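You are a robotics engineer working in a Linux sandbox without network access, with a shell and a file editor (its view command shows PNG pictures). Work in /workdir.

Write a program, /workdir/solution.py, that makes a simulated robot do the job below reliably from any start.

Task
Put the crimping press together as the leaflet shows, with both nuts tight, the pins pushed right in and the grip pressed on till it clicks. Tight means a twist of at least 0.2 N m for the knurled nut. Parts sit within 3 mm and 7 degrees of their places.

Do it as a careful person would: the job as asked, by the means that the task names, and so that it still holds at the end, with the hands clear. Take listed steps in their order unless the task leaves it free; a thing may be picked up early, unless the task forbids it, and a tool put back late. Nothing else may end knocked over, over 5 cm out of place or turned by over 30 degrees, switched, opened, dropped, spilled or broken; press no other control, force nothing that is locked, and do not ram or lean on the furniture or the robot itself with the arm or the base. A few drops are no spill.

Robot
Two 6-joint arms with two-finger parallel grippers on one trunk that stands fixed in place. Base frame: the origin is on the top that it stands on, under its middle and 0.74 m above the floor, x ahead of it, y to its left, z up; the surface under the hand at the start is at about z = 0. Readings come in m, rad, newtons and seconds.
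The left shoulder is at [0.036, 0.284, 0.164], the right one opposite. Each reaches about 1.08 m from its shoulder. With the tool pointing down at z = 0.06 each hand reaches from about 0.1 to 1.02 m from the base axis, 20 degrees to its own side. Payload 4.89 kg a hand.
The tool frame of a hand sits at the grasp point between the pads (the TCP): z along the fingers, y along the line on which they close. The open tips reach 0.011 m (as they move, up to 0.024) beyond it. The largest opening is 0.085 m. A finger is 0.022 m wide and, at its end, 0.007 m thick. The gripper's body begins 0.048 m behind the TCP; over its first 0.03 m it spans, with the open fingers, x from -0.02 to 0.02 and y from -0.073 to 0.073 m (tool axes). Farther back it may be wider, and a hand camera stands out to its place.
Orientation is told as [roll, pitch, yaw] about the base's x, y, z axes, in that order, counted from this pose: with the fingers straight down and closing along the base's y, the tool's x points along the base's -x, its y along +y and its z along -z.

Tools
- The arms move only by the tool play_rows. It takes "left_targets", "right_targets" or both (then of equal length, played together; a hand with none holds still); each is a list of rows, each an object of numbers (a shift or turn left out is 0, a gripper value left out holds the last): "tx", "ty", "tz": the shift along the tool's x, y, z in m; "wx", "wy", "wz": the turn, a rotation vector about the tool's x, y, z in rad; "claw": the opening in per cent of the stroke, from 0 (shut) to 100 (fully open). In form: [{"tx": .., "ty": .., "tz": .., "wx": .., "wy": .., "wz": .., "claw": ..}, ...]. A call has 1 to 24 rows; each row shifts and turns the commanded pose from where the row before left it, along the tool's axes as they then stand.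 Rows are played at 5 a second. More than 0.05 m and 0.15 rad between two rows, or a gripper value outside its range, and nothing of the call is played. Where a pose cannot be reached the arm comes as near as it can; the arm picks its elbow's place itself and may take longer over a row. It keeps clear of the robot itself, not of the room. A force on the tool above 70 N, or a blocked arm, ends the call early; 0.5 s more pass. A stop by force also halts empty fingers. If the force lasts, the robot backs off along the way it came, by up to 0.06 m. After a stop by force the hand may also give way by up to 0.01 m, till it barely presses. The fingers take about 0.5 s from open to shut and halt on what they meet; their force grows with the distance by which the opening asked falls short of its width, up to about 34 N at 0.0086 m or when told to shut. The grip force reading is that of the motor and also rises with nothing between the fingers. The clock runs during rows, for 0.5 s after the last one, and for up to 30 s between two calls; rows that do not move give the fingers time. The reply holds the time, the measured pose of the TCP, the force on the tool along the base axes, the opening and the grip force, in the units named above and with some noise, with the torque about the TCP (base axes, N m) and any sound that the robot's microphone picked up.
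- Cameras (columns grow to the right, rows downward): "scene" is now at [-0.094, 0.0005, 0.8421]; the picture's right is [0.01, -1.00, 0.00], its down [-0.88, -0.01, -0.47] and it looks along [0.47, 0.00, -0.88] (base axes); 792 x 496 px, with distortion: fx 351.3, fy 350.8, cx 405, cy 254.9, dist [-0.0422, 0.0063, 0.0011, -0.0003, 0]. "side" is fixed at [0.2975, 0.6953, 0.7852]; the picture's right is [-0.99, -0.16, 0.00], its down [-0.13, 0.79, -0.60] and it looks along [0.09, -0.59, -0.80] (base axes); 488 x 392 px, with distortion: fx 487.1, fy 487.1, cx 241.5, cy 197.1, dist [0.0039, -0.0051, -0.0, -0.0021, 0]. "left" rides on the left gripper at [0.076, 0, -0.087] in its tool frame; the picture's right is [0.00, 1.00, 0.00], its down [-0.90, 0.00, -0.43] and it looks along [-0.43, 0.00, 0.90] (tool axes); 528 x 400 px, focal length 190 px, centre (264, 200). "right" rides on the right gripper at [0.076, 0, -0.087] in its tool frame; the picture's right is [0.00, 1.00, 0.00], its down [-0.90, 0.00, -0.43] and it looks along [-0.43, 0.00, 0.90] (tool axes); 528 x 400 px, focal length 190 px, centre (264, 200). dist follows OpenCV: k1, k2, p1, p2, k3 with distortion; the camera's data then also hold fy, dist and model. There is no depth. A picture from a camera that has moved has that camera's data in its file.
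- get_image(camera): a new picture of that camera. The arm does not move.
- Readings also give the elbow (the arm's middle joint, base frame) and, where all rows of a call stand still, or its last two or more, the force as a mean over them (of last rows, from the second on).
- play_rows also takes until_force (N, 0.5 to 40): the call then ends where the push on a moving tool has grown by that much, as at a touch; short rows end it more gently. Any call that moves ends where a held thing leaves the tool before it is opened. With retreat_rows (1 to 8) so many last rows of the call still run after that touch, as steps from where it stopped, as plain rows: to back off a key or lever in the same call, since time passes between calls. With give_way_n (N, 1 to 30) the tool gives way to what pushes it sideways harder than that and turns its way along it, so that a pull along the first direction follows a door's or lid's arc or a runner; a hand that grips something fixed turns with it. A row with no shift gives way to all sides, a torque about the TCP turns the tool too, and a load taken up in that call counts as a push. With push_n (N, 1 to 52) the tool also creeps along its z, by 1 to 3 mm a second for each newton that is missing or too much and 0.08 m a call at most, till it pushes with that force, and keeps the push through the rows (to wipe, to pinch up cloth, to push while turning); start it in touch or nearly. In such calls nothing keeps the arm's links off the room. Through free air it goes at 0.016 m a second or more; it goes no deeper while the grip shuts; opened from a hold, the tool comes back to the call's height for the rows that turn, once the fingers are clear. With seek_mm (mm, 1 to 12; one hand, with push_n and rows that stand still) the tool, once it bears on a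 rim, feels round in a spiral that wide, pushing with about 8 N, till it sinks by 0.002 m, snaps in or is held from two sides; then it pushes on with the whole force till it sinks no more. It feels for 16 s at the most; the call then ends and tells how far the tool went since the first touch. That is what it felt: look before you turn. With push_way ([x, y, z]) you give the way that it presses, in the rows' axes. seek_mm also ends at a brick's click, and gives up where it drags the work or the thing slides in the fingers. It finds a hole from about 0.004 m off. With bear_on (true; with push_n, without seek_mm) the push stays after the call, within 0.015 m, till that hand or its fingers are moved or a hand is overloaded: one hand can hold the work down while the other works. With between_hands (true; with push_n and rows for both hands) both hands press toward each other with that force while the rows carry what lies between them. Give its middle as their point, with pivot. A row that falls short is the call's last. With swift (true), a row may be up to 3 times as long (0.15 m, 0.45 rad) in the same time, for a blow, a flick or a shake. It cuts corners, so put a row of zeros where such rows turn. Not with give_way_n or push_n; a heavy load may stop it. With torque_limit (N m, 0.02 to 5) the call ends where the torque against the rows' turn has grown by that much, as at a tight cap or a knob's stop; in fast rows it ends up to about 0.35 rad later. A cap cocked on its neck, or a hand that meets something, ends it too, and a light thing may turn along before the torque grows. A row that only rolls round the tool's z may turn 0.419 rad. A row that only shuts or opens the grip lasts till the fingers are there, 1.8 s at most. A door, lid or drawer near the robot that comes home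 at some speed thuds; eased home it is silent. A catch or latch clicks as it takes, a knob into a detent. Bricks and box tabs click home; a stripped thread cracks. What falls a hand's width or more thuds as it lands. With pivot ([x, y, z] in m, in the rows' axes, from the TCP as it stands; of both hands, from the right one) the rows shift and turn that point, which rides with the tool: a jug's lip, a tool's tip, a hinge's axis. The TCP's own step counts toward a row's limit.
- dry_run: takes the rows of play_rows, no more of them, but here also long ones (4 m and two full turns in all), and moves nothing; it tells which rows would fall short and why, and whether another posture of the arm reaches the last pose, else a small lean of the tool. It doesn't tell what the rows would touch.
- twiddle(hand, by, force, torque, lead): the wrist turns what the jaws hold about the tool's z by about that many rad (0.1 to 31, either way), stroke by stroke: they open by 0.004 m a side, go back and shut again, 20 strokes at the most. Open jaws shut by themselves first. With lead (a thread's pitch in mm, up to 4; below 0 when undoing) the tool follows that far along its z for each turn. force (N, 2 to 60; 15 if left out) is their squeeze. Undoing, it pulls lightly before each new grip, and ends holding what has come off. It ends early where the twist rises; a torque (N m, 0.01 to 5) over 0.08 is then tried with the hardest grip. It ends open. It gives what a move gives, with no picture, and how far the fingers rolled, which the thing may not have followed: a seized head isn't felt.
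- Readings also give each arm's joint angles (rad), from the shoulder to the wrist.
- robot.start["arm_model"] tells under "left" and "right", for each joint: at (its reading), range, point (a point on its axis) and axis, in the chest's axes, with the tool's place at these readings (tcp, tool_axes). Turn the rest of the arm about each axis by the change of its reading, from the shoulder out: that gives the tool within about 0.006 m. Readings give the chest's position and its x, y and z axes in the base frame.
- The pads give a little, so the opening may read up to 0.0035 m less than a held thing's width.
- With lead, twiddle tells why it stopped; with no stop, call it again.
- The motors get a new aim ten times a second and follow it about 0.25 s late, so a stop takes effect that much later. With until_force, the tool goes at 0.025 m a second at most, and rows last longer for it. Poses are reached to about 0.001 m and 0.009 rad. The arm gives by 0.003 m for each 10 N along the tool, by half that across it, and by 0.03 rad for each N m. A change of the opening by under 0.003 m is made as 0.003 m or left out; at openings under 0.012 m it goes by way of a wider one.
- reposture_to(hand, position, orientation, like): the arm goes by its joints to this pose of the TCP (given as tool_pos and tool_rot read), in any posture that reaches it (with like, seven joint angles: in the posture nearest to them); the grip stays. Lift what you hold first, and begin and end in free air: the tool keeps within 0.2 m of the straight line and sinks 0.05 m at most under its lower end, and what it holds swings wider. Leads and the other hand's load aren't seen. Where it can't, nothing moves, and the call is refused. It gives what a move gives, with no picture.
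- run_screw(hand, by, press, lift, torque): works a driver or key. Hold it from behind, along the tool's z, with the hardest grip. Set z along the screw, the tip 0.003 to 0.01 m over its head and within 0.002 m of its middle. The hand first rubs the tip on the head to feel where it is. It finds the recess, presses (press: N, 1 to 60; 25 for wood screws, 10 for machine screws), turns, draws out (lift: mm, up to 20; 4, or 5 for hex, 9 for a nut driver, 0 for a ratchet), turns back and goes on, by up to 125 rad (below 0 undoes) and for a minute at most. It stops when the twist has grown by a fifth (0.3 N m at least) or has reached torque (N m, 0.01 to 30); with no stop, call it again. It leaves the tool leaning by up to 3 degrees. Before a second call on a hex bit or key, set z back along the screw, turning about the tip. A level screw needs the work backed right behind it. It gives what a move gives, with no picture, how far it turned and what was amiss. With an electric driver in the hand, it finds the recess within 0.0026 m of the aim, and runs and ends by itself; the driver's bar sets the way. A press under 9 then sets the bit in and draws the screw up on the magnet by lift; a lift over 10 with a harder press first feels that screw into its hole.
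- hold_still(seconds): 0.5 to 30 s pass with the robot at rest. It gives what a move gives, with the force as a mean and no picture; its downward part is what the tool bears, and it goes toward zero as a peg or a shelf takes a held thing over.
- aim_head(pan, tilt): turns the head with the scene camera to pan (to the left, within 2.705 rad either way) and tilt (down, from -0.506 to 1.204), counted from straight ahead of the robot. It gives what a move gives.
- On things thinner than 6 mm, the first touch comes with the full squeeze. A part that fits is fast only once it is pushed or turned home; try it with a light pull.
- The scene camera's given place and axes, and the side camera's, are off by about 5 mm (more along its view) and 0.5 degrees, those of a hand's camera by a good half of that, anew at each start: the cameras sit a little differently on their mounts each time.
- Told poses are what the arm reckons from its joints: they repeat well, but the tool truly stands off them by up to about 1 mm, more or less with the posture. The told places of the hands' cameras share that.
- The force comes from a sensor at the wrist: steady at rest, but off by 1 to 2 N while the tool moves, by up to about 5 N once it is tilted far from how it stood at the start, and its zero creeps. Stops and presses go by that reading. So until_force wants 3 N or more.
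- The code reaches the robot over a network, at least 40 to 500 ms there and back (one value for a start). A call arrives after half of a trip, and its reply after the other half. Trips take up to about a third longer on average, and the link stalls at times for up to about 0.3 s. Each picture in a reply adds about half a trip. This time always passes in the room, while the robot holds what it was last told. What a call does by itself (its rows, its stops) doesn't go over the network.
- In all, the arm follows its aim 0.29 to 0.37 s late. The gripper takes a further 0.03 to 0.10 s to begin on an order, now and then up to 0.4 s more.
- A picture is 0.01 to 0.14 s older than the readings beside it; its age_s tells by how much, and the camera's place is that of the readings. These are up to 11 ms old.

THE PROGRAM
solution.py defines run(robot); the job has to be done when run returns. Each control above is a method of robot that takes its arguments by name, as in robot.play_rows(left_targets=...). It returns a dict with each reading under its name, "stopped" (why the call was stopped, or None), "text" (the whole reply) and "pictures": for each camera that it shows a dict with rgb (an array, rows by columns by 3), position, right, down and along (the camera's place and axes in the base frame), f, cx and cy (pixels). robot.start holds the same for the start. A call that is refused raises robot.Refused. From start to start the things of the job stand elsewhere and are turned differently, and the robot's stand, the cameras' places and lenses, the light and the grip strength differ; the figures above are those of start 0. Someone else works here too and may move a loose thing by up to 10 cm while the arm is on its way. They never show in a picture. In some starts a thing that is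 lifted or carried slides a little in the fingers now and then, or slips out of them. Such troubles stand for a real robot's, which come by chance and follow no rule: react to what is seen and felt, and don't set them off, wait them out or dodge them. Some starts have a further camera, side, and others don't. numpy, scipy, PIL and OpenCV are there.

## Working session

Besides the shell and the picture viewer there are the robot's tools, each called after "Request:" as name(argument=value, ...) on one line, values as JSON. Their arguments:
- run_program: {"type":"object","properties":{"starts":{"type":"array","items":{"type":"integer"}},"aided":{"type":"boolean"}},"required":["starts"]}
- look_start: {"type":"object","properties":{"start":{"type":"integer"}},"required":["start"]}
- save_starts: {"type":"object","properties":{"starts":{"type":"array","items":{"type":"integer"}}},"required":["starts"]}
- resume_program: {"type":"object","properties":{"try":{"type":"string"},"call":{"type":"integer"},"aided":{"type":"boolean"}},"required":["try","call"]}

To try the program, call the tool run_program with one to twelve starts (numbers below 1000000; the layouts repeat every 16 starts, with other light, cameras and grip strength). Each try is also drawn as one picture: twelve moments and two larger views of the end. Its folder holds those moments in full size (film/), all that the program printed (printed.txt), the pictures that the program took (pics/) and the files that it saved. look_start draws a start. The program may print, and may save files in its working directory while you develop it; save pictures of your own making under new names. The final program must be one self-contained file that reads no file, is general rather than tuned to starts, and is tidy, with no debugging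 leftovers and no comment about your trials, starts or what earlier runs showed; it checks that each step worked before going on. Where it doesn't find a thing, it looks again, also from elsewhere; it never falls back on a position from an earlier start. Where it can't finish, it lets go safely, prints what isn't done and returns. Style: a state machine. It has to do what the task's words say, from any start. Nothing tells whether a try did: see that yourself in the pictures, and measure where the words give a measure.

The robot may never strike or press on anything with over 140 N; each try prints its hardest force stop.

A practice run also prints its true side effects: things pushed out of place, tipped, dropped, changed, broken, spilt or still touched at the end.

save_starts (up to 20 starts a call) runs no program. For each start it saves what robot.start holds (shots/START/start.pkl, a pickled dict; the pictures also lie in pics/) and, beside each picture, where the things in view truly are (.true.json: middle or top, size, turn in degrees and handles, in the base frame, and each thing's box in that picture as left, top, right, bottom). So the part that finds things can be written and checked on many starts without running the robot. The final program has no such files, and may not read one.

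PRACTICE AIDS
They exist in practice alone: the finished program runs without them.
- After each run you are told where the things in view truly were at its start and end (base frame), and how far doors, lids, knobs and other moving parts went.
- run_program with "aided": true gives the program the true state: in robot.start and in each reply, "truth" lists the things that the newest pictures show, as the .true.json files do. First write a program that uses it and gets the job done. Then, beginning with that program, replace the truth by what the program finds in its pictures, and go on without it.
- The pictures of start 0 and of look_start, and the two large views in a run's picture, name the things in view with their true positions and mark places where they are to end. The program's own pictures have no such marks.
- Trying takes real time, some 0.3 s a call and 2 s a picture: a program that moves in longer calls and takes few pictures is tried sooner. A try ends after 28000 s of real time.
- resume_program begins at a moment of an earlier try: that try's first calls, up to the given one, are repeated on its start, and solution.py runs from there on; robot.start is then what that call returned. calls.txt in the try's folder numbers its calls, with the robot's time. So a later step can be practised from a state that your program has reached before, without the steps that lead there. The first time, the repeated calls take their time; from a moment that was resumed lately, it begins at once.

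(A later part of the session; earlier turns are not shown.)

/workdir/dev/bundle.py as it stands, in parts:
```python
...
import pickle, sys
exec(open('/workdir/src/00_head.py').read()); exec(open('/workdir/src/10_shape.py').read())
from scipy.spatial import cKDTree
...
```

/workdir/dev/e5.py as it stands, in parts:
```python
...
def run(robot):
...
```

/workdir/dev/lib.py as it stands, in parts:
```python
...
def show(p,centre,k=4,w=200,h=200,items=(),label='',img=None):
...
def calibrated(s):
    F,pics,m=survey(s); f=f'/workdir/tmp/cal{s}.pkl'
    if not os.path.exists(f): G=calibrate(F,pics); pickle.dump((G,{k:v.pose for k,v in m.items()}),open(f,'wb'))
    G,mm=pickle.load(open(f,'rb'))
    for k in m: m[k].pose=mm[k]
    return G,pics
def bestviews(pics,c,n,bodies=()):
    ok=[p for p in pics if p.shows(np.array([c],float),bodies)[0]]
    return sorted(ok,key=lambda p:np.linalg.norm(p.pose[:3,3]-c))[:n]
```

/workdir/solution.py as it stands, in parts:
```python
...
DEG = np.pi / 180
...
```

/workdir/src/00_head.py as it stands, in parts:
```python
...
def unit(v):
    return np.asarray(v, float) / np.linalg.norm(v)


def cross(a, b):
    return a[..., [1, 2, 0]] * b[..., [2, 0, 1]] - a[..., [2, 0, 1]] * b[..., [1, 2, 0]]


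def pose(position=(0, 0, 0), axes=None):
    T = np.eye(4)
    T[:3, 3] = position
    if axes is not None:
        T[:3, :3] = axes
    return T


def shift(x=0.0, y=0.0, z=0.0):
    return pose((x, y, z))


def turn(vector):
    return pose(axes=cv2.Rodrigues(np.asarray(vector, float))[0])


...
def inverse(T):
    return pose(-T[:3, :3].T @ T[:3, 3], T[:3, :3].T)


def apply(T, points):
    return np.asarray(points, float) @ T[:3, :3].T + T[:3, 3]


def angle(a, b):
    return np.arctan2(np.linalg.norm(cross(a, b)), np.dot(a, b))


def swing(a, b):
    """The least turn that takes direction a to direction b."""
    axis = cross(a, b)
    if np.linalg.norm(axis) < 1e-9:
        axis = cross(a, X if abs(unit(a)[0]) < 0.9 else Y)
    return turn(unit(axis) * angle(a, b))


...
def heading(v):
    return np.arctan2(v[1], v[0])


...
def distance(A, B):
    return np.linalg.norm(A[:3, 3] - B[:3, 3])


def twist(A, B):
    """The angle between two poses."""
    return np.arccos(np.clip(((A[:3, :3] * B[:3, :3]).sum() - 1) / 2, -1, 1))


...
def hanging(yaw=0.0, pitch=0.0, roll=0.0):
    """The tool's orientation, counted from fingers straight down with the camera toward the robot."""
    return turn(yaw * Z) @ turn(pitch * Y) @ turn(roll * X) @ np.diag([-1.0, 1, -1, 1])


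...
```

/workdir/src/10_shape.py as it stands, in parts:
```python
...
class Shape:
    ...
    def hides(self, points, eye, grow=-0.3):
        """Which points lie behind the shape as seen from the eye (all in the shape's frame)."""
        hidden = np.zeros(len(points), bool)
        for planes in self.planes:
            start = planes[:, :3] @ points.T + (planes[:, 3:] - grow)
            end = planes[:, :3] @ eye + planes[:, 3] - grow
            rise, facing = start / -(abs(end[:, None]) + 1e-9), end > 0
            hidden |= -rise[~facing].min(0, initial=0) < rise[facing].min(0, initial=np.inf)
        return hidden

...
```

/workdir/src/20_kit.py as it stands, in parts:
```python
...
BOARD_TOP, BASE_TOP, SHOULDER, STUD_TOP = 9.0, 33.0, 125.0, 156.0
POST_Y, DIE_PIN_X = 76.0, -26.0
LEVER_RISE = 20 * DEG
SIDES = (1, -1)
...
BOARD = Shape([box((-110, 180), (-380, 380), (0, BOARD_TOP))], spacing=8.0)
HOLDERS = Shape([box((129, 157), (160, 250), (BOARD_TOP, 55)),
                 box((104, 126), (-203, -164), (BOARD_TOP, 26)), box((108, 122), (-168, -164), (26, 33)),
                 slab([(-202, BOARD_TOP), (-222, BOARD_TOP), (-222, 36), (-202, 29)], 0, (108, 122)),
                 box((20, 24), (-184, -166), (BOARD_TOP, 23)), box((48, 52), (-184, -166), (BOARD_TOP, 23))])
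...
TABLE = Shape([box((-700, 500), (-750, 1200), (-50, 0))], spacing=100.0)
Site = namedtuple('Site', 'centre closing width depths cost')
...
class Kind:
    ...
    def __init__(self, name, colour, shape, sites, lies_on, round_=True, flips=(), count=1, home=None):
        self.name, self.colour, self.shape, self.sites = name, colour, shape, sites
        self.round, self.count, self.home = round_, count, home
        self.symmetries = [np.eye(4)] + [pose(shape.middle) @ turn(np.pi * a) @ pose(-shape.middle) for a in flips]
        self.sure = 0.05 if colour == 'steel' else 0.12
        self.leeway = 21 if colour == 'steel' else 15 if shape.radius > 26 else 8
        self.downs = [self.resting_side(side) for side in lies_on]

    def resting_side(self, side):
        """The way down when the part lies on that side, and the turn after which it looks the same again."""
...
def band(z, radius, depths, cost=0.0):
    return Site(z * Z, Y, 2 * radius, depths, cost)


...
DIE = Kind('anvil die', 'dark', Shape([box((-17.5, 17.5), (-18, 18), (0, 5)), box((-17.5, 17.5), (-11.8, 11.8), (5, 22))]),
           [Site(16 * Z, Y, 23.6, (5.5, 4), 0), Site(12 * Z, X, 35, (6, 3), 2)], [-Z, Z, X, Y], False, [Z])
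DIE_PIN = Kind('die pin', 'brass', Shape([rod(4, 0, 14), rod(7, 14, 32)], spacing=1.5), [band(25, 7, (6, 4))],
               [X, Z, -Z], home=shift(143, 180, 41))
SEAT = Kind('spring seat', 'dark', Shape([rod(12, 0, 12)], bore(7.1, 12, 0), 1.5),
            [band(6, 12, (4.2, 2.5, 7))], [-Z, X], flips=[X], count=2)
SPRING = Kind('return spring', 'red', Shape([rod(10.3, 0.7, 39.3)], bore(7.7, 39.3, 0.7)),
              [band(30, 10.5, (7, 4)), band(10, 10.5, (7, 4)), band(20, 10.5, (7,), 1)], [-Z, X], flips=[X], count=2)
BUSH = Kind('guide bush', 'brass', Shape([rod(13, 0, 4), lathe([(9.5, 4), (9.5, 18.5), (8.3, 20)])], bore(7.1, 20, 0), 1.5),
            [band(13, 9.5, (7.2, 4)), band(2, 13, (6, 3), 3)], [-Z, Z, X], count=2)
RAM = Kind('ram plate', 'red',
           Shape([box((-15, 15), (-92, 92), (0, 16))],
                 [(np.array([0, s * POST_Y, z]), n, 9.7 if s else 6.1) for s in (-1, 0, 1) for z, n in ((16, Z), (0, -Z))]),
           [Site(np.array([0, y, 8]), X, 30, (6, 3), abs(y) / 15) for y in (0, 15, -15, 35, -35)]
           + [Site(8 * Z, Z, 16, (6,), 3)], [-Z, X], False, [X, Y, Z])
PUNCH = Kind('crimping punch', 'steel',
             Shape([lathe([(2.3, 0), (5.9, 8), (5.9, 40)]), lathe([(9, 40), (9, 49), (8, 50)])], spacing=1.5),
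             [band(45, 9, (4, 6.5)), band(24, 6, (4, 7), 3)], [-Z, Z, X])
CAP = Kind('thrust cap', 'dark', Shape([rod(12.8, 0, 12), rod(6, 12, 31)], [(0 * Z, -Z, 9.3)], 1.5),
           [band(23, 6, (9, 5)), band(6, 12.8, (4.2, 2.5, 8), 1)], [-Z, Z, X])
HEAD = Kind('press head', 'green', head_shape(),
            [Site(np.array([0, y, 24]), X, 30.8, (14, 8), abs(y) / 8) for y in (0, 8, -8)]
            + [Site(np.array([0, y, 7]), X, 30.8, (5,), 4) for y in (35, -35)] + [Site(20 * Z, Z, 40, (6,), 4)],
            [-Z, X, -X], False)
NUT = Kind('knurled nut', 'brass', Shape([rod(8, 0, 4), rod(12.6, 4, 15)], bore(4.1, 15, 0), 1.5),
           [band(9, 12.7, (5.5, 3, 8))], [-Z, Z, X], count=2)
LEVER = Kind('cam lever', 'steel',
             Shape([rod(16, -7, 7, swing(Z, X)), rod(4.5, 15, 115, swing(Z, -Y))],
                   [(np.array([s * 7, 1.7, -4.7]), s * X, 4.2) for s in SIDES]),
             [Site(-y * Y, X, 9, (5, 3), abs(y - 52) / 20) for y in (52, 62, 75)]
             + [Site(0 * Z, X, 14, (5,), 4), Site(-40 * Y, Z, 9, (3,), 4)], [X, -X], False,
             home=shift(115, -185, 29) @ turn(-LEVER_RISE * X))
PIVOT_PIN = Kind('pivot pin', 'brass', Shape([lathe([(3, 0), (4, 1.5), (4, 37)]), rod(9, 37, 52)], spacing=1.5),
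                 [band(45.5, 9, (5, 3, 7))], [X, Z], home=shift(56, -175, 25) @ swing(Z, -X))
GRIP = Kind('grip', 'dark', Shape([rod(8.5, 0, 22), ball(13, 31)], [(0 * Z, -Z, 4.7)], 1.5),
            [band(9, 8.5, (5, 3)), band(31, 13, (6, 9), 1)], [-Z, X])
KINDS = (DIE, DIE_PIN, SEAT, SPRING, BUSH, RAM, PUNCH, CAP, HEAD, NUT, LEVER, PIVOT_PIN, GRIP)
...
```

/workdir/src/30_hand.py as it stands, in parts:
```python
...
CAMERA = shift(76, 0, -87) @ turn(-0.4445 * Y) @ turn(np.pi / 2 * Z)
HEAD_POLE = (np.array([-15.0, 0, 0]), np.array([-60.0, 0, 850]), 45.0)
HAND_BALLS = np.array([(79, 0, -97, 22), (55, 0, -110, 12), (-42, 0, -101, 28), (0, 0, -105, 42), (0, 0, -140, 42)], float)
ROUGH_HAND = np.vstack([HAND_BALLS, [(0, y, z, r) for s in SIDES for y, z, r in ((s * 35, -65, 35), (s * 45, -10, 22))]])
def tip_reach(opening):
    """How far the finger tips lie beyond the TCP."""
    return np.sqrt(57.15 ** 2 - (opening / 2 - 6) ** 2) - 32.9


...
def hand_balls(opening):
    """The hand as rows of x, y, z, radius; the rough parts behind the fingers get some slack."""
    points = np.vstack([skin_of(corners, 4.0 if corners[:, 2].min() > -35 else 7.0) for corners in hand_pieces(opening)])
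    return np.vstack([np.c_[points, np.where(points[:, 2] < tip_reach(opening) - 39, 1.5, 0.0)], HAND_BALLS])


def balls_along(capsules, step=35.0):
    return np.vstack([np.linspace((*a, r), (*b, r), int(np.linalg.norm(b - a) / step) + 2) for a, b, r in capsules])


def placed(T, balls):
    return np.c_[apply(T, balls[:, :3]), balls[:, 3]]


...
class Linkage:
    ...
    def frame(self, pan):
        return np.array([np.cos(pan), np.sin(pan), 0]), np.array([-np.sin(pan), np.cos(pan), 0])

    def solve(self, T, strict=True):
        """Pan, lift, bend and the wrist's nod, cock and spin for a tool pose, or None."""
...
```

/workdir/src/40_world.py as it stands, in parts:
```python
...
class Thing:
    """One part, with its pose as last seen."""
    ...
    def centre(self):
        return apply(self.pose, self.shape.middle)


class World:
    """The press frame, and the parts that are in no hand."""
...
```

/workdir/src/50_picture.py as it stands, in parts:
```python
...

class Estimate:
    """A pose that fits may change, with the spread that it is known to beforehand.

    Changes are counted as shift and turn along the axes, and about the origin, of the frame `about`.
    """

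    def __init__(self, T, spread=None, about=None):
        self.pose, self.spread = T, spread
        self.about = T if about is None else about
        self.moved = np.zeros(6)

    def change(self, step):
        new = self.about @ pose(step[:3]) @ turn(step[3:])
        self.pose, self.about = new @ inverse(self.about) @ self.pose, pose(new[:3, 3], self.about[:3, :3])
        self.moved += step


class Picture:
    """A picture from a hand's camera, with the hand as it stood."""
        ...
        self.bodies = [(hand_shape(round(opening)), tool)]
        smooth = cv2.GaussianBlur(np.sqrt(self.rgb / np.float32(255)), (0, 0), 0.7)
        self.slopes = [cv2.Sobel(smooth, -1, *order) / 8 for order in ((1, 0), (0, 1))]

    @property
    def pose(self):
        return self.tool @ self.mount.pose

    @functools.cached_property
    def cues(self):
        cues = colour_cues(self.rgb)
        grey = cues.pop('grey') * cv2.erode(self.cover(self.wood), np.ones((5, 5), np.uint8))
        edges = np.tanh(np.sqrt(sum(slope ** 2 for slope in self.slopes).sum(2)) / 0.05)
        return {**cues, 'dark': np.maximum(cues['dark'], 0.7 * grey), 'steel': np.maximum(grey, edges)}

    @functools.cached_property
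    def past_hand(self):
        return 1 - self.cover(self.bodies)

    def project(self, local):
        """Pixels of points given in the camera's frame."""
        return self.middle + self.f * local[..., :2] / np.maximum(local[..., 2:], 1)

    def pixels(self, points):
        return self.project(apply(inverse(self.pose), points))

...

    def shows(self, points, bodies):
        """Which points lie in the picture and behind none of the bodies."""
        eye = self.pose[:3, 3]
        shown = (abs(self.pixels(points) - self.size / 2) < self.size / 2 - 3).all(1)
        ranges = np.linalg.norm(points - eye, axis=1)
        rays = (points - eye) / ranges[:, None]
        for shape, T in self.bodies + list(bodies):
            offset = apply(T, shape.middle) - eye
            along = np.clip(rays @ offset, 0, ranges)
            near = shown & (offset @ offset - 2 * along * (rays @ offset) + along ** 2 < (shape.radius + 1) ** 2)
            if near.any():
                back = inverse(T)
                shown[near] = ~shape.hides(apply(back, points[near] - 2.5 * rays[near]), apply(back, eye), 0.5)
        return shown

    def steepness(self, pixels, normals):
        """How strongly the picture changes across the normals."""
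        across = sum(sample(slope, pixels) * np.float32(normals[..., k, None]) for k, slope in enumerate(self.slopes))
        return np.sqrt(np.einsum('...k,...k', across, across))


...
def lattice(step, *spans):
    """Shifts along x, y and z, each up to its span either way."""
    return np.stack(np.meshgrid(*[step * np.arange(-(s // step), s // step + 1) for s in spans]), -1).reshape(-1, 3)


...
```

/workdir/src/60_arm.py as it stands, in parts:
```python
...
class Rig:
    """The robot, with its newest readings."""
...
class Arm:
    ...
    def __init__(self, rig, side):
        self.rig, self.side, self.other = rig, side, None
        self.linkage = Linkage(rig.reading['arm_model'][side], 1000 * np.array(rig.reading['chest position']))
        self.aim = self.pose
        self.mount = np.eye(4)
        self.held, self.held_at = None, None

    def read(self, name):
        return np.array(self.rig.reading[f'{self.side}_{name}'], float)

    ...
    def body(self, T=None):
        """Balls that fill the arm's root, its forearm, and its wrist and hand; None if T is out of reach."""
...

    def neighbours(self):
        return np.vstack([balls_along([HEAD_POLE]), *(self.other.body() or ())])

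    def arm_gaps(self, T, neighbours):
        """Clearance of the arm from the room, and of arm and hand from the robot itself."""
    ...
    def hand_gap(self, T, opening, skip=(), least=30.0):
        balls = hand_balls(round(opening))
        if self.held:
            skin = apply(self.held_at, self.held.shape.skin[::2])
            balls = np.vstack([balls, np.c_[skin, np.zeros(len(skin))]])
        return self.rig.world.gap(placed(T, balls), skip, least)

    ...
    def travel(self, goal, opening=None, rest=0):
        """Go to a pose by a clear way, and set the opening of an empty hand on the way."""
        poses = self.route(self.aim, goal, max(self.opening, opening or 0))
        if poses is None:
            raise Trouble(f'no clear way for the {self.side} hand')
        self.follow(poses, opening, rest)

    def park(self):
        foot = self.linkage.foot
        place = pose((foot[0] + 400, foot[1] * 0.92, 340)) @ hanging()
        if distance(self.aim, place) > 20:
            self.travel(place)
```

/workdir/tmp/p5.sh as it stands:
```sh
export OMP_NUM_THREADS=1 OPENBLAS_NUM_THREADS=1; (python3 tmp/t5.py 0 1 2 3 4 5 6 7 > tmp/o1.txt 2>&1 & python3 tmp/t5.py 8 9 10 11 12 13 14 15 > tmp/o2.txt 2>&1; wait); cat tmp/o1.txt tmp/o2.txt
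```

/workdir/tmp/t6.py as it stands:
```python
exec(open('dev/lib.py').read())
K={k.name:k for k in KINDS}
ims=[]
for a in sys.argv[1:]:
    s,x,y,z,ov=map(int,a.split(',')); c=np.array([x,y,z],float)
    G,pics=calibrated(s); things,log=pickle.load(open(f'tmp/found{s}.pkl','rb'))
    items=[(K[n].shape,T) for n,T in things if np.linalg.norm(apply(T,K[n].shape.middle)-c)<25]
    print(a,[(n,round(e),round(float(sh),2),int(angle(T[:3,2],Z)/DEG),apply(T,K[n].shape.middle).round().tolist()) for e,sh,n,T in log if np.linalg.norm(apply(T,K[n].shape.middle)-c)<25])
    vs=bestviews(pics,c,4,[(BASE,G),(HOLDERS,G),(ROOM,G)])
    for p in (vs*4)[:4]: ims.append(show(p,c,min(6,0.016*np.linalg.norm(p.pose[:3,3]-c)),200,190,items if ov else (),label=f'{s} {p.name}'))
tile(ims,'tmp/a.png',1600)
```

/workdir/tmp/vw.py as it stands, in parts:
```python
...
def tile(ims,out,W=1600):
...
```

```bash
cd /workdir && cat >> dev/lib.py <<'E'
def closeup(name,side,s=2,d='runs/003_start2'):
    shot=pickle.load(open(f'/workdir/{d}/v_{name}.pkl','rb'))
    G,mm=pickle.load(open(f'/workdir/tmp/cal{s}.pkl','rb'))
    axes=Rotation.from_matrix(np.stack([shot['right'],shot['down'],shot['along']],1)).as_matrix()
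    tool=pose(1000*shot['position'],axes)@inverse(CAMERA)@shift(-0.28,0.48,0)
    p=Picture(shot,tool,Estimate(mm[side]),85); p.wood=[(BOARD,G)]; p.name=name; return p
def found(s):
    K={k.name:k for k in KINDS}
    return [Thing(K[n],T) for n,T in pickle.load(open(f'/workdir/tmp/found{s}.pkl','rb'))[0]]
E
grep -n "lever_a\|'nut'\|pin_a\|head_a\|bush" dev/e2.py | cut -c1-250
cat > tmp/t7.py <<'E'
exec(open('dev/lib.py').read())
G,pics=calibrated(2); th=found(2); ims=[]
lev=[t for t in th if t.kind is LEVER][0]; print(inverse(G)@lev.pose)
for n in('lever_a','lever_top','nut','pin_a'):
    p=closeup(n,'right'); ims.append(show(p,apply(G,(115,-222,35)),3.2 if 'lever' in n else 4.5,800,400,[(LEVER.shape,lev.pose),(HOLDERS,G)],n))
for s in (5,11):
    G,pics=calibrated(s); th=found(s); pv=[t for t in th if t.kind is PIVOT_PIN][0]; print((inverse(G)@pv.pose)[:3,3])
    for p in bestviews(pics,pv.centre+15*Z,2): ims.append(show(p,pv.centre,7,400,400,[(PIVOT_PIN.shape,pv.pose),(HOLDERS,G)],p.name))
tile(ims,'tmp/a.png',1600)
E
python3 tmp/t7.py
```

```text
29:    view(L,'bush',(404,35,19),30,48,45,0.095)
37:    view(L,'head_a',(450,-65,29),0,20,40,0.12)
39:    view(L,'lever_a',(435,-280,40),0,48,60,0.11)
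41:    view(L,'pin_a',(350,-240,25),-80,48,55,0.10)
46:    view(L,'nut',(283,-276,17),-40,45,45,0.08)
[[   1.     -0.01   -0.    114.85]
 [   0.01    0.94    0.34 -184.77]
 [   0.     -0.34    0.94   29.01]
 [   0.      0.      0.      1.  ]]
[  56.48 -175.86   24.72]
[  56.91 -175.55   25.7 ]
```

View /workdir/tmp/a.png

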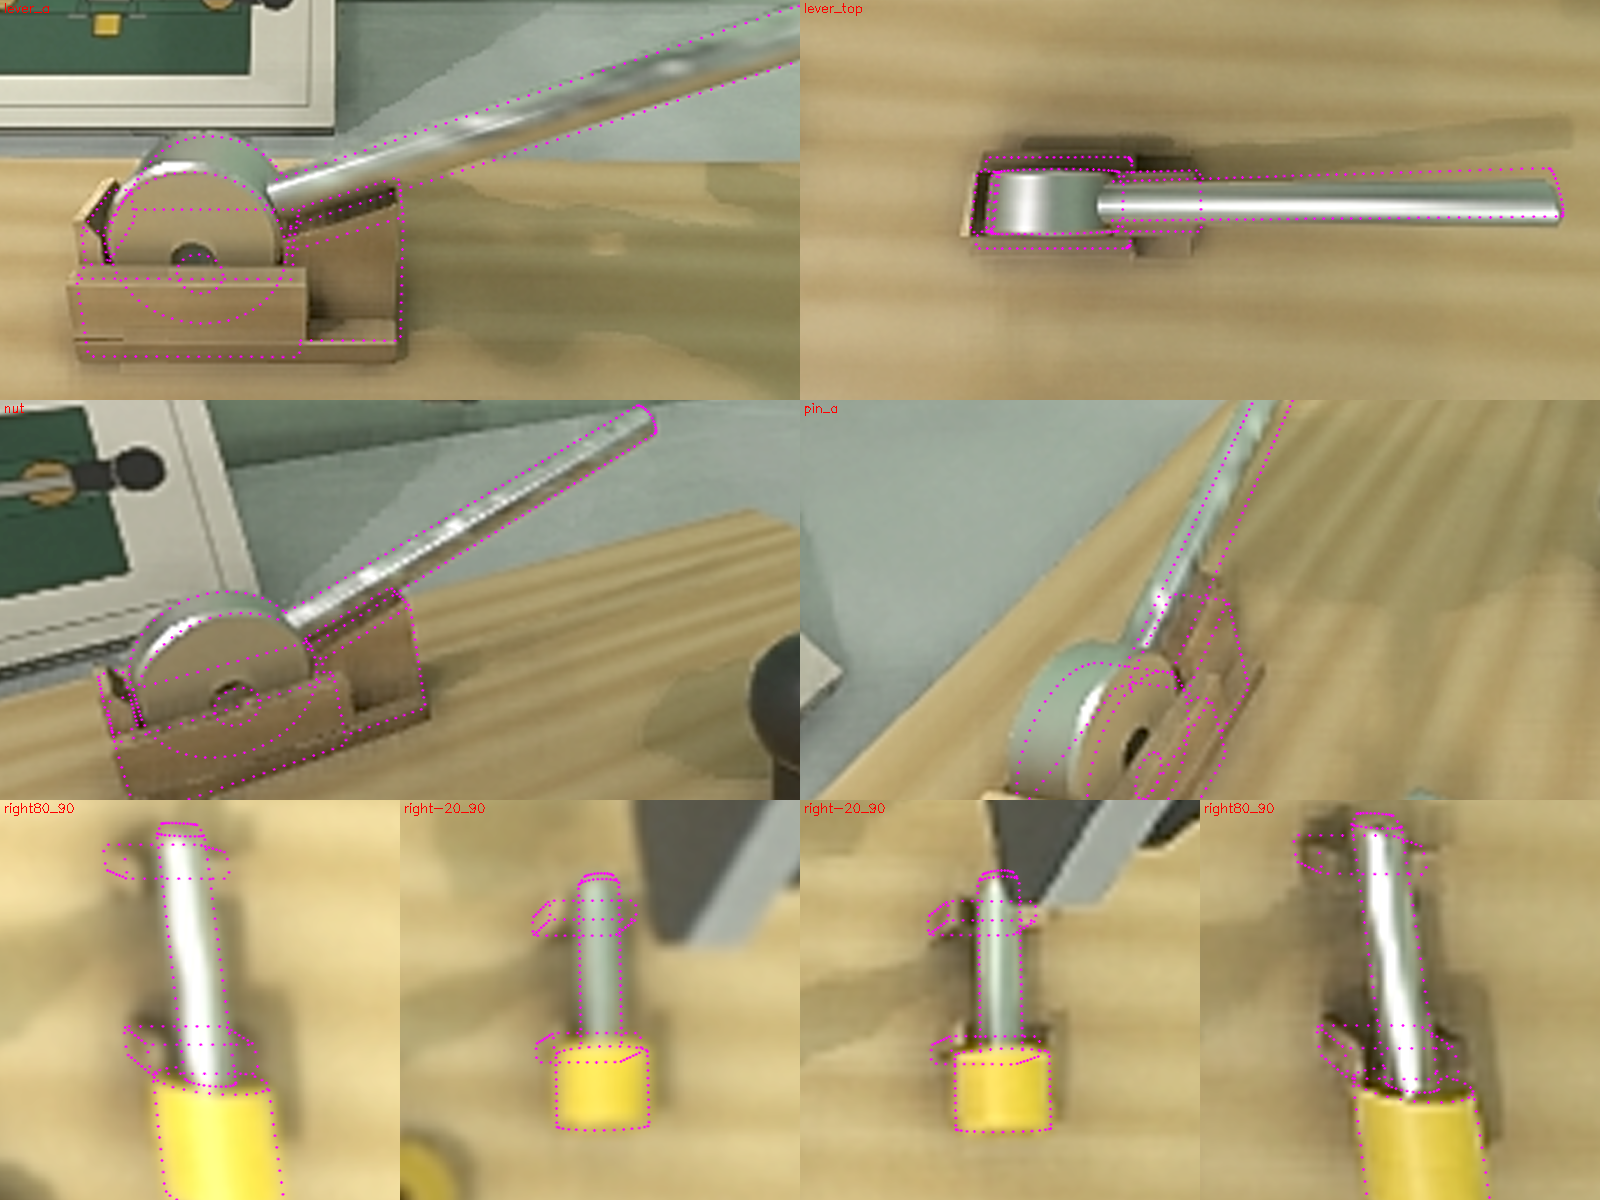

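```bash
cd /workdir
cat > src/25_steps.py <<'E'


# ---------------------------------------------------------------- the leaflet

class Step:
    """A part's place in the press frame, the way in which it goes there, and over how long a run.

    A part may be let go `drop` short of its place, and held with the tool up to `lean` off the vertical.
    """

    def __init__(self, kind, place, run, way=-Z, drop=0.0, lean=50 * DEG, push=6.0):
        self.kind, self.place, self.run, self.way = kind, place, run, way
        self.drop, self.lean, self.push = drop, lean, push


def on_posts(kind, z, **more):
    return [Step(kind, shift(0, s * POST_Y, z), STUD_TOP - z, **more) for s in SIDES]


PIVOT_Z = 152.0
LEVER_PLACE = shift(z=PIVOT_Z + 5) @ turn(-LEVER_RISE * X)
LEAFLET = [Step(DIE, shift(0.5, 0, BASE_TOP), 39, X, lean=25 * DEG),
           Step(DIE_PIN, shift(DIE_PIN_X, 0, 19), 14),
           *on_posts(SEAT, 33, drop=62),
           *on_posts(SPRING, 45, drop=45),
           *on_posts(BUSH, 85, drop=10),
           Step(RAM, shift(z=89), STUD_TOP - 89, lean=15 * DEG),
           Step(PUNCH, shift(z=65), 40, drop=12),
           Step(CAP, shift(z=106), 9),
           Step(HEAD, shift(z=SHOULDER), STUD_TOP - SHOULDER, lean=15 * DEG),
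           *on_posts(NUT, 139, lean=1 * DEG),
           Step(LEVER, LEVER_PLACE, 24),
           Step(PIVOT_PIN, shift(21.6, 0, PIVOT_Z) @ swing(Z, -X), 37, X),
           Step(GRIP, LEVER_PLACE @ shift(y=-99) @ swing(Z, -Y), 16, LEVER_PLACE[:3, 1])]
E
cat > src/65_plan.py <<'E'


# ---------------------------------------------------------------- choosing grasps and views

Hold = namedtuple('Hold', 'cost tool width')
Grasp = namedtuple('Grasp', 'cost arm hold pick opening delivery')
Delivery = namedtuple('Delivery', 'cost place short')
Delivery.__doc__ = "The part's pose in its place, and how far short of it the hand has to let go."
BACK_OFF, LET_GO = 48.0, 7.0


def lean_of(T):
    return np.arccos(np.clip(-T[..., 2, 2], -1, 1))


@functools.lru_cache(None)
def holds_of(kind):
    """Tool poses in the part's frame; those of a round part count for any turn about its axis."""
    holds = []
    for site in kind.sites:
        first = -Z if abs(site.closing[2]) < 0.1 else unit(cross(site.closing, Y))
        for closing in [site.closing] + [-site.closing] * (not kind.round):
            level = pose(site.centre, np.column_stack([cross(closing, first), closing, first]))
            for pitch, (k, depth), offset in itertools.product(np.arange(-170, 181, 10), enumerate(site.depths), (0, 5.5, -5.5)):
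                tool = level @ turn(pitch * DEG * Y) @ shift(offset, 0, depth - tip_reach(site.width))
                holds.append(Hold(site.cost + 0.6 * k + 0.25 * abs(offset), tool, site.width))
    return holds


@functools.lru_cache(None)
def hold_is_sound(kind, k):
    """Whether only the pads touch the part."""
    hold = holds_of(kind)[k]
    balls = placed(hold.tool, hand_balls(round(hold.width + 2)))
    return kind.shape.gap(balls[:, :3], balls[:, 3], 1.0) > 0.2


def variants(kind, T, step=15):
    """The poses in which a part looks just as it does in T."""
    spins = np.arange(0, 360, step) if kind.round else [0]
    return np.array([T @ S @ turn(a * DEG * Z) for S in kind.symmetries for a in spins])


def as_it_stands(kind, T):
    """The look-alike of T that is most upright."""
    return max((T @ S for S in kind.symmetries), key=lambda T: T[2, 2])


def tightness(gap):
    return max(4.0 - gap, 0) ** 2 / 3


class Planner:
    """Chooses the arm, the hold and the poses that take a part to a place."""

    def __init__(self, rig):
        self.rig, self.world = rig, rig.world
        self.barred = []

    def arm_cost(self, arm, T):
        """How awkward a tool pose is for an arm; None where it cannot take it."""
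        room, own = arm.arm_gaps(T, arm.neighbours(parked=True))
        if room < 12 or own < arm.SELF_MARGIN + 3 or any(
                a is arm and distance(T, B) < 60 and twist(T, B) < 0.25 for a, B in self.barred):
            return None
        return max(60 - own, 0) / 15 + max(abs(arm.linkage.solve(T)[5]) - 2.0, 0) * 3

    def delivery(self, arm, step, hold, places=None):
        """The best way to bring a part so held to its place; or None."""
        world, best = self.world, None
        way = world.frame[:3, :3] @ step.way
        places = variants(step.kind, world.frame @ step.place) if places is None else places
        tools = places @ hold.tool
        costs = 4 * lean_of(tools) ** 2 + 1.2 * (1 + tools[:, :3, 0] @ world.frame[:3, 0]) + 2 * np.maximum(-tools[:, 2, 0], 0)
        for k in np.argsort(costs):
            if best and costs[k] >= best.cost:
                break
            ends = [pose(-back * way) @ tools[k] for back in (0, step.run + 10)]
            awkward = [self.arm_cost(arm, T) for T in ends] if lean_of(tools[k]) <= step.lean + 0.01 else [None]
            if None in awkward:
                continue
            gap, short = 9.0, None
            for back in np.r_[np.arange(step.run + 10, step.drop, -8), np.arange(step.drop, 0, -2), 0]:
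                here = world.gap(placed(pose(-back * way) @ tools[k], hand_balls(round(hold.width + LET_GO))), least=5.0)
                if here < (0.8 if back <= 0 or back > step.drop else 2.0):
                    break
                gap, short = min(gap, here), back
            if short is not None and short <= step.drop:
                cost = costs[k] + max(awkward) + short / 20 + tightness(gap) / 3
                if not best or cost < best.cost:
                    best = Delivery(cost, places[k], short)
        return best

    def pick_cost(self, arm, thing, hold, pick):
        """The cost and the opening for taking a thing at a tool pose; or None."""
        awkward = [self.arm_cost(arm, T) for T in (pick, pick @ shift(z=-BACK_OFF), shift(z=35) @ pick)]
        if None in awkward:
            return None
        options = []
        for spare in (11, 6):
            balls, gap = hand_balls(round(hold.width + spare)), 4.0
            for back in (0, 7, 15, 25, BACK_OFF):
                near = placed(pick @ shift(z=-back), balls)
                gap = min(self.world.gap(near, [thing], gap),
                          thing.shape.gap(apply(inverse(thing.pose), near[:, :3]), near[:, 3], gap) + 1.0)
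                if gap < 1.2:
                    break
            else:
                options.append((max(awkward) + tightness(gap) + (11 - spare) / 5, hold.width + spare))
                if gap > 3:
                    break
        return min(options, default=None)

    def grasp(self, thing, step, only=None, limit=22.0):
        """The cheapest grasp of a thing that serves a step; or None."""
        kind = thing.kind
        holds, poses = holds_of(kind), variants(kind, thing.pose)
        tools = np.array([hold.tool for hold in holds])
        picks = poses[:, None] @ tools
        final = lean_of(variants(kind, self.world.frame @ step.place)[:, None] @ tools).min(0)
        rough = np.array([hold.cost for hold in holds]) + 6 * lean_of(picks) ** 2 + 2 * np.maximum(-picks[..., 2, 0], 0)
        rough[(lean_of(picks) > 62 * DEG) | (final > step.lean + 0.01)] = np.inf
        arms = [only] if only else self.rig.arms
        rough = np.array([rough + 0.6 * (1 + picks[..., :3, 0] @ unit((thing.centre - arm.linkage.foot) * (1, 1, 0) + 300 * X))
                          + np.linalg.norm(thing.centre - arm.linkage.foot) / 200
                          + (only is not None) * np.arccos(np.clip(((picks[..., :3, :3] * arm.aim[:3, :3]).sum((2, 3)) - 1) / 2, -1, 1))
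                          for arm in arms])
        floor, best, deliveries = rough + 4 * final ** 2, None, {}
        for a, v, k in zip(*np.unravel_index(np.argsort(floor, None), floor.shape)):
            if floor[a, v, k] > (best.cost - 0.5 if best else limit):
                break
            if not hold_is_sound(kind, k) or deliveries.get((a, k), True) is None:
                continue
            taking = self.pick_cost(arms[a], thing, holds[k], picks[v, k])
            if taking and (a, k) not in deliveries:
                deliveries[a, k] = self.delivery(arms[a], step, holds[k])
            if taking and deliveries[a, k]:
                cost = rough[a, v, k] + taking[0] + deliveries[a, k].cost
                if not best or cost < best.cost:
                    best = Grasp(cost, arms[a], holds[k], picks[v, k], taking[1], deliveries[a, k])
        return best

    def rest_step(self, thing, shunned=()):
        """A step that stands a part upright on the freest spot of the board."""
        kind, world = thing.kind, self.world
        spots = [shift(x, y, BOARD_TOP) for x in range(-70, 101, 20) for y in range(-330, 331, 20)]

        def merit(spot):
            room = world.gap(np.array([[*(world.frame @ spot)[:3, 3] + 20 * Z, 0.0]]), [thing, BOARD, TABLE], 150.0)
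            return (min(room - kind.shape.radius, 60) - abs(spot[0, 3] - 20) / 10 - np.linalg.norm((world.frame @ spot)[:3, 3] - thing.centre) / 30
                    - 40 * any(distance(spot, S) < 70 for S in shunned))

        spot = max(spots, key=merit) @ swing(kind.rest, -Z)
        return Step(kind, shift(z=BOARD_TOP - apply(spot, kind.shape.corners)[:, 2].min()) @ spot, 15, lean=60 * DEG)

    def views(self, arm, centre, earlier=(), near=None, ranges=(160, 200, 260), skip=()):
        """Tool poses from which the camera sees a place well and from another side than the earlier eyes, best first."""
        near, options = arm.aim if near is None else near, []
        for yaw, slant, reach in itertools.product(np.arange(0, 360, 20) * DEG, np.array([8, 25, 42, 55]) * DEG, ranges):
            sight = np.sin(slant) * np.array([np.cos(yaw), np.sin(yaw), 0]) - np.cos(slant) * Z
            T = pose(centre - reach * sight) @ hanging(yaw, 20 * DEG - slant) @ pose(-CAMERA[:3, 3])
            alike = sum(max(40 * DEG - angle(sight, centre - eye), 0) for eye in earlier)
            options.append((twist(T, near) + 9 * alike + reach / 60 + 2 * abs(slant - 36 * DEG), T))
        around, bodies = centre + lattice(9, 9, 9, 0), self.world.bodies([TABLE, BOARD, *skip])
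        for _, T in sorted(options, key=lambda option: option[0]):
            awkward = self.arm_cost(arm, T)
            if (awkward is not None and awkward < 3 and arm.hand_gap(T, arm.opening) > 14
                    and in_sight(around, (T @ CAMERA)[:3, 3], bodies).mean() > 0.85):
                yield T
E
python3 - <<'E'
p='/workdir/src/50_picture.py'; s=open(p).read()
a=s.index("    def shows(self"); b=s.index("    def steepness")
s=s[:a]+'''    def shows(self, points, bodies):
        """Which points lie in the picture and behind neither the hand nor the bodies."""
        inside = (abs(self.pixels(points) - self.size / 2) < self.size / 2 - 3).all(1)
        return inside & in_sight(points, self.pose[:3, 3], self.bodies + list(bodies))

'''+s[b:]
s=s.replace('''class Estimate:''','''def in_sight(points, eye, bodies):
    """Which points lie behind none of the bodies."""
    ranges = np.linalg.norm(points - eye, axis=1)
    rays, shown = (points - eye) / ranges[:, None], np.ones(len(points), bool)
    for shape, T in bodies:
        local_eye, local_rays = (eye - T[:3, 3]) @ T[:3, :3], rays @ T[:3, :3]
        offset = shape.middle - local_eye
        toward = local_rays @ offset
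        along = np.clip(toward, 0, ranges)
        near = shown & (offset @ offset - 2 * along * toward + along ** 2 < (shape.radius + 1) ** 2)
        if near.any():
            shown[near] = ~shape.hides(local_eye + (ranges[near, None] - 2.5) * local_rays[near], local_eye, 0.5)
    return shown


class Estimate:''')
open(p,'w').write(s)
p='/workdir/src/10_shape.py'; s=open(p).read()
s=s.replace('''        for planes in self.planes:
            start = planes[:, :3] @ points.T + (planes[:, 3:] - grow)
''','''        low, high = np.minimum(points.min(0, initial=np.inf), eye), np.maximum(points.max(0, initial=-np.inf), eye)
        for k in np.nonzero(((self.bounds[:, 0] - grow < high) & (self.bounds[:, 1] + grow > low)).all(1))[0]:
            planes = self.planes[k]
            start = planes[:, :3] @ points.T + (planes[:, 3:] - grow)
''')
open(p,'w').write(s)
p='/workdir/src/20_kit.py'; s=open(p).read()
s=s.replace("        self.downs = [self.resting_side(side) for side in lies_on]\n","        self.downs = [self.resting_side(side) for side in lies_on]\n        self.rest = self.downs[0][0]\n")
s=s.replace("Site(-40 * Y, Z, 9, (3,), 4)]","Site(-40 * Y, Z, 9, (3,), 4)]\n             + [Site(-60 * Y, unit(X + s * Z), 9, (3,), 4) for s in SIDES]")
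s=s.replace("[band(30, 10.5, (7, 4)), band(10, 10.5, (7, 4)), band(20","[band(32, 10.5, (6, 3)), band(8, 10.5, (6, 3), 1), band(20")
open(p,'w').write(s)
p='/workdir/src/60_arm.py'; s=open(p).read()
s=s.replace('''    def neighbours(self):
        return np.vstack([balls_along([HEAD_POLE]), *(self.other.body() or ())])
''','''    @functools.cached_property
    def parked_balls(self):
        return np.vstack(self.body(self.parking))

    def neighbours(self, parked=False):
        """Balls that fill the head's pole and the other arm."""
        return np.vstack([POLE_BALLS, *([self.other.parked_balls] if parked else self.other.body() or ())])
''')
s=s.replace('''        self.mount = np.eye(4)
''','''        self.parking = pose(self.linkage.foot * (1, 0.95, 0) + (400, 0, 340)) @ hanging()
        self.mount = Estimate(CAMERA, (3, 3, 3, 0.006, 0.006, 0.006))
''')
s=s.replace('''        foot = self.linkage.foot
        place = pose((foot[0] + 400, foot[1] * 0.92, 340)) @ hanging()
        if distance(self.aim, place) > 20:
            self.travel(place)
''','''        if distance(self.aim, self.parking) + 100 * twist(self.aim, self.parking) > 20:
            self.travel(self.parking)
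''')
open(p,'w').write(s)
p='/workdir/src/30_hand.py'; s=open(p).read()
s=s.replace("HEAD_POLE = (np.array([-15.0, 0, 0]), np.array([-60.0, 0, 850]), 45.0)\n","POLE_BALLS = np.linspace((-15, 0, 0, 45), (-60, 0, 850, 45), 26)\n")
open(p,'w').write(s)
E
cat >> dev/lib.py <<'E'
class FakeRobot:
    Refused=RuntimeError
    def __init__(s,i): s.start=start(i)
FEET=[np.array(v,float) for v in([60,420,0],[60,-420,0],[-15,0,0])]
E
cat > tmp/t8.py <<'E'
exec(open('dev/lib.py').read())
for s in map(int,sys.argv[1:]):
    G=pickle.load(open(f'tmp/cal{s}.pkl','rb'))[0]; rig=Rig(FakeRobot(s)); w=rig.world=World(G,FEET); w.things=found(s); P=Planner(rig)
    print('start',s)
    for st in LEAFLET:
        t=time.time(); loose=[t for t in w.things if t.kind is st.kind and not t.fitted]
        if not loose: continue
        th=loose[0]; g=P.grasp(th,st); tag=''
        if not g: g=P.grasp(th,P.rest_step(th)); tag='REGRASP'
        if not g: print('  ',st.kind.name,'NONE',th.centre,round(time.time()-t,1))
        else:
            end=g.delivery.place@g.hold.tool
            if len(sys.argv)<4 or g.cost>8 or tag: print(f"   {st.kind.name:15s} {tag} {g.arm.side[0]} cost {g.cost:.1f} hold {g.hold.cost:.1f} w{g.hold.width:.0f}+{g.opening-g.hold.width:.0f} pick lean {lean_of(g.pick)/DEG:.0f} yaw {heading(-g.pick[:3,0])/DEG:.0f} | end lean {lean_of(end)/DEG:.0f} yaw {heading(-end[:3,0])/DEG:.0f} short {g.delivery.short} dc {g.delivery.cost:.1f} t {time.time()-t:.1f} at {th.centre.round()}",flush=True)
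        th.pose=G@st.place; th.fitted=True
E
OMP_NUM_THREADS=1 python3 tmp/t8.py 5 2
```

```text
start 5
   anvil die        l cost 2.2 hold 0.0 w24+11 pick lean 0 yaw -89 | end lean 0 yaw -0 short 0.0 dc 0.3 t 0.3 at [275. 203.  20.]
   die pin          l cost 3.9 hold 1.4 w14+11 pick lean 0 yaw -16 | end lean 0 yaw -0 short 0.0 dc 0.2 t 3.3 at [463. 215.  56.]
   spring seat      l cost 7.7 hold 0.6 w24+11 pick lean 20 yaw -179 | end lean 20 yaw -0 short 18.0 dc 1.9 t 162.3 at [211.   8.  15.]
   spring seat      l cost 8.0 hold 2.0 w24+11 pick lean 20 yaw -30 | end lean 20 yaw -0 short 50.0 dc 3.1 t 83.5 at [424. 300.  15.]
   return spring    l cost 2.7 hold 0.0 w21+11 pick lean 0 yaw -28 | end lean 0 yaw -0 short 17.0 dc 1.1 t 4.5 at [228. 135.  28.]
   return spring    l cost 3.1 hold 0.0 w21+11 pick lean 0 yaw -41 | end lean 0 yaw -0 short 17.0 dc 1.1 t 7.3 at [235.  55.  28.]
   guide bush       l cost 2.0 hold 0.0 w19+11 pick lean 0 yaw -26 | end lean 0 yaw -0 short 0.0 dc 0.0 t 0.1 at [389. 180.  18.]
   guide bush       l cost 2.5 hold 0.0 w19+11 pick lean 0 yaw -16 | end lean 0 yaw -0 short 0.0 dc 0.0 t 0.1 at [492. 168.  19.]
   ram plate        l cost 3.5 hold 0.6 w30+11 pick lean 10 yaw -49 | end lean 10 yaw -90 short 0.0 dc 1.3 t 6.4 at [300. 403.  17.]
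   crimping punch   l cost 2.0 hold 0.0 w18+11 pick lean 10 yaw -48 | end lean 10 yaw -0 short 4 dc 0.4 t 1.3 at [199. 251.  25.]
   thrust cap       r cost 2.0 hold 0.0 w12+11 pick lean 0 yaw 14 | end lean 0 yaw -0 short 0.0 dc 0.0 t 0.3 at [ 271. -272.   24.]
   press head       l cost 4.3 hold 0.0 w31+11 pick lean 0 yaw -90 | end lean 0 yaw -90 short 0.0 dc 1.2 t 0.7 at [450.  35.  28.]
   knurled nut      r cost 1.6 hold 0.0 w25+11 pick lean 0 yaw 34 | end lean 0 yaw -0 short 0.0 dc 0.0 t 0.1 at [ 245. -170.   17.]
   knurled nut      r cost 4.3 hold 1.4 w25+11 pick lean 0 yaw -58 | end lean 0 yaw -0 short 0.0 dc 0.0 t 2.6 at [309. -97.  17.]
   cam lever        r cost 3.8 hold 0.0 w9+11 pick lean 0 yaw 91 | end lean 0 yaw 90 short 0.0 dc 1.2 t 0.7 at [ 436. -197.   45.]
   pivot pin        r cost 3.6 hold 1.4 w18+11 pick lean 0 yaw -1 | end lean 0 yaw -0 short 0.0 dc 0.1 t 4.9 at [ 351. -140.   25.]
   grip             r cost 4.1 hold 0.6 w17+11 pick lean 8 yaw 46 | end lean 10 yaw 90 short 0.0 dc 1.3 t 0.7 at [ 387. -230.   21.]
start 2
   anvil die        l cost 2.4 hold 0.0 w24+11 pick lean 0 yaw 11 | end lean 0 yaw -0 short 0.0 dc 0.3 t 0.1 at [423. 214.  20.]
   die pin          l cost 4.2 hold 1.4 w14+11 pick lean 0 yaw -29 | end lean 0 yaw -0 short 0.0 dc 0.2 t 3.5 at [463. 115.  57.]
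   spring seat      l cost 5.2 hold 0.6 w24+11 pick lean 14 yaw 21 | end lean 30 yaw -0 short 4.0 dc 1.6 t 38.2 at [203.  81.  11.]
   spring seat      l cost 8.0 hold 2.0 w24+11 pick lean 20 yaw -29 | end lean 20 yaw -0 short 50.0 dc 3.1 t 84.0 at [242. 179.  15.]
   return spring    l cost 3.0 hold 0.0 w21+11 pick lean 0 yaw -22 | end lean 0 yaw -0 short 17.0 dc 1.1 t 4.2 at [336. 145.  28.]
   return spring    r cost 2.7 hold 0.0 w21+11 pick lean 0 yaw 25 | end lean 0 yaw -0 short 17.0 dc 1.1 t 4.3 at [ 308. -201.   29.]
   guide bush       l cost 2.6 hold 0.0 w19+11 pick lean 0 yaw -28 | end lean 0 yaw -0 short 0.0 dc 0.0 t 0.1 at [404.  35.  19.]
   guide bush       r cost 2.4 hold 0.0 w19+11 pick lean 0 yaw 14 | end lean 0 yaw -0 short 0.0 dc 0.0 t 0.2 at [389. -74.  18.]
   ram plate        l cost 3.2 hold 0.0 w30+11 pick lean 0 yaw -81 | end lean 0 yaw -90 short 0.0 dc 1.2 t 2.1 at [340. 292.  17.]
   crimping punch   l cost 3.0 hold 0.0 w18+11 pick lean 10 yaw -12 | end lean 10 yaw -0 short 4 dc 0.4 t 1.3 at [512. 228.  25.]
   thrust cap       r cost 7.4 hold 0.6 w12+11 pick lean 30 yaw 73 | end lean 30 yaw -0 short 0.0 dc 1.3 t 7.7 at [ 144. -327.   16.]
   press head       r cost 4.2 hold 0.0 w31+11 pick lean 0 yaw 90 | end lean 0 yaw 90 short 0.0 dc 1.2 t 0.6 at [450. -65.  29.]
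   knurled nut      r cost 2.0 hold 0.0 w25+11 pick lean 0 yaw 14 | end lean 0 yaw -0 short 0.0 dc 0.0 t 0.3 at [ 283. -276.   17.]
   knurled nut      r cost 1.8 hold 0.0 w25+11 pick lean 0 yaw 27 | end lean 0 yaw -0 short 0.0 dc 0.0 t 0.1 at [ 230. -104.   17.]
   cam lever        r cost 3.7 hold 0.0 w9+11 pick lean 0 yaw 91 | end lean 0 yaw 90 short 0.0 dc 1.2 t 0.5 at [ 435. -296.   46.]
   pivot pin        r cost 3.2 hold 1.4 w18+11 pick lean 0 yaw -1 | end lean 0 yaw -0 short 0.0 dc 0.1 t 5.1 at [ 350. -240.   25.]
   grip             r cost 8.4 hold 1.0 w26+11 pick lean 30 yaw 16 | end lean 41 yaw 73 short 0.0 dc 4.2 t 5.1 at [ 334. -330.   31.]
```

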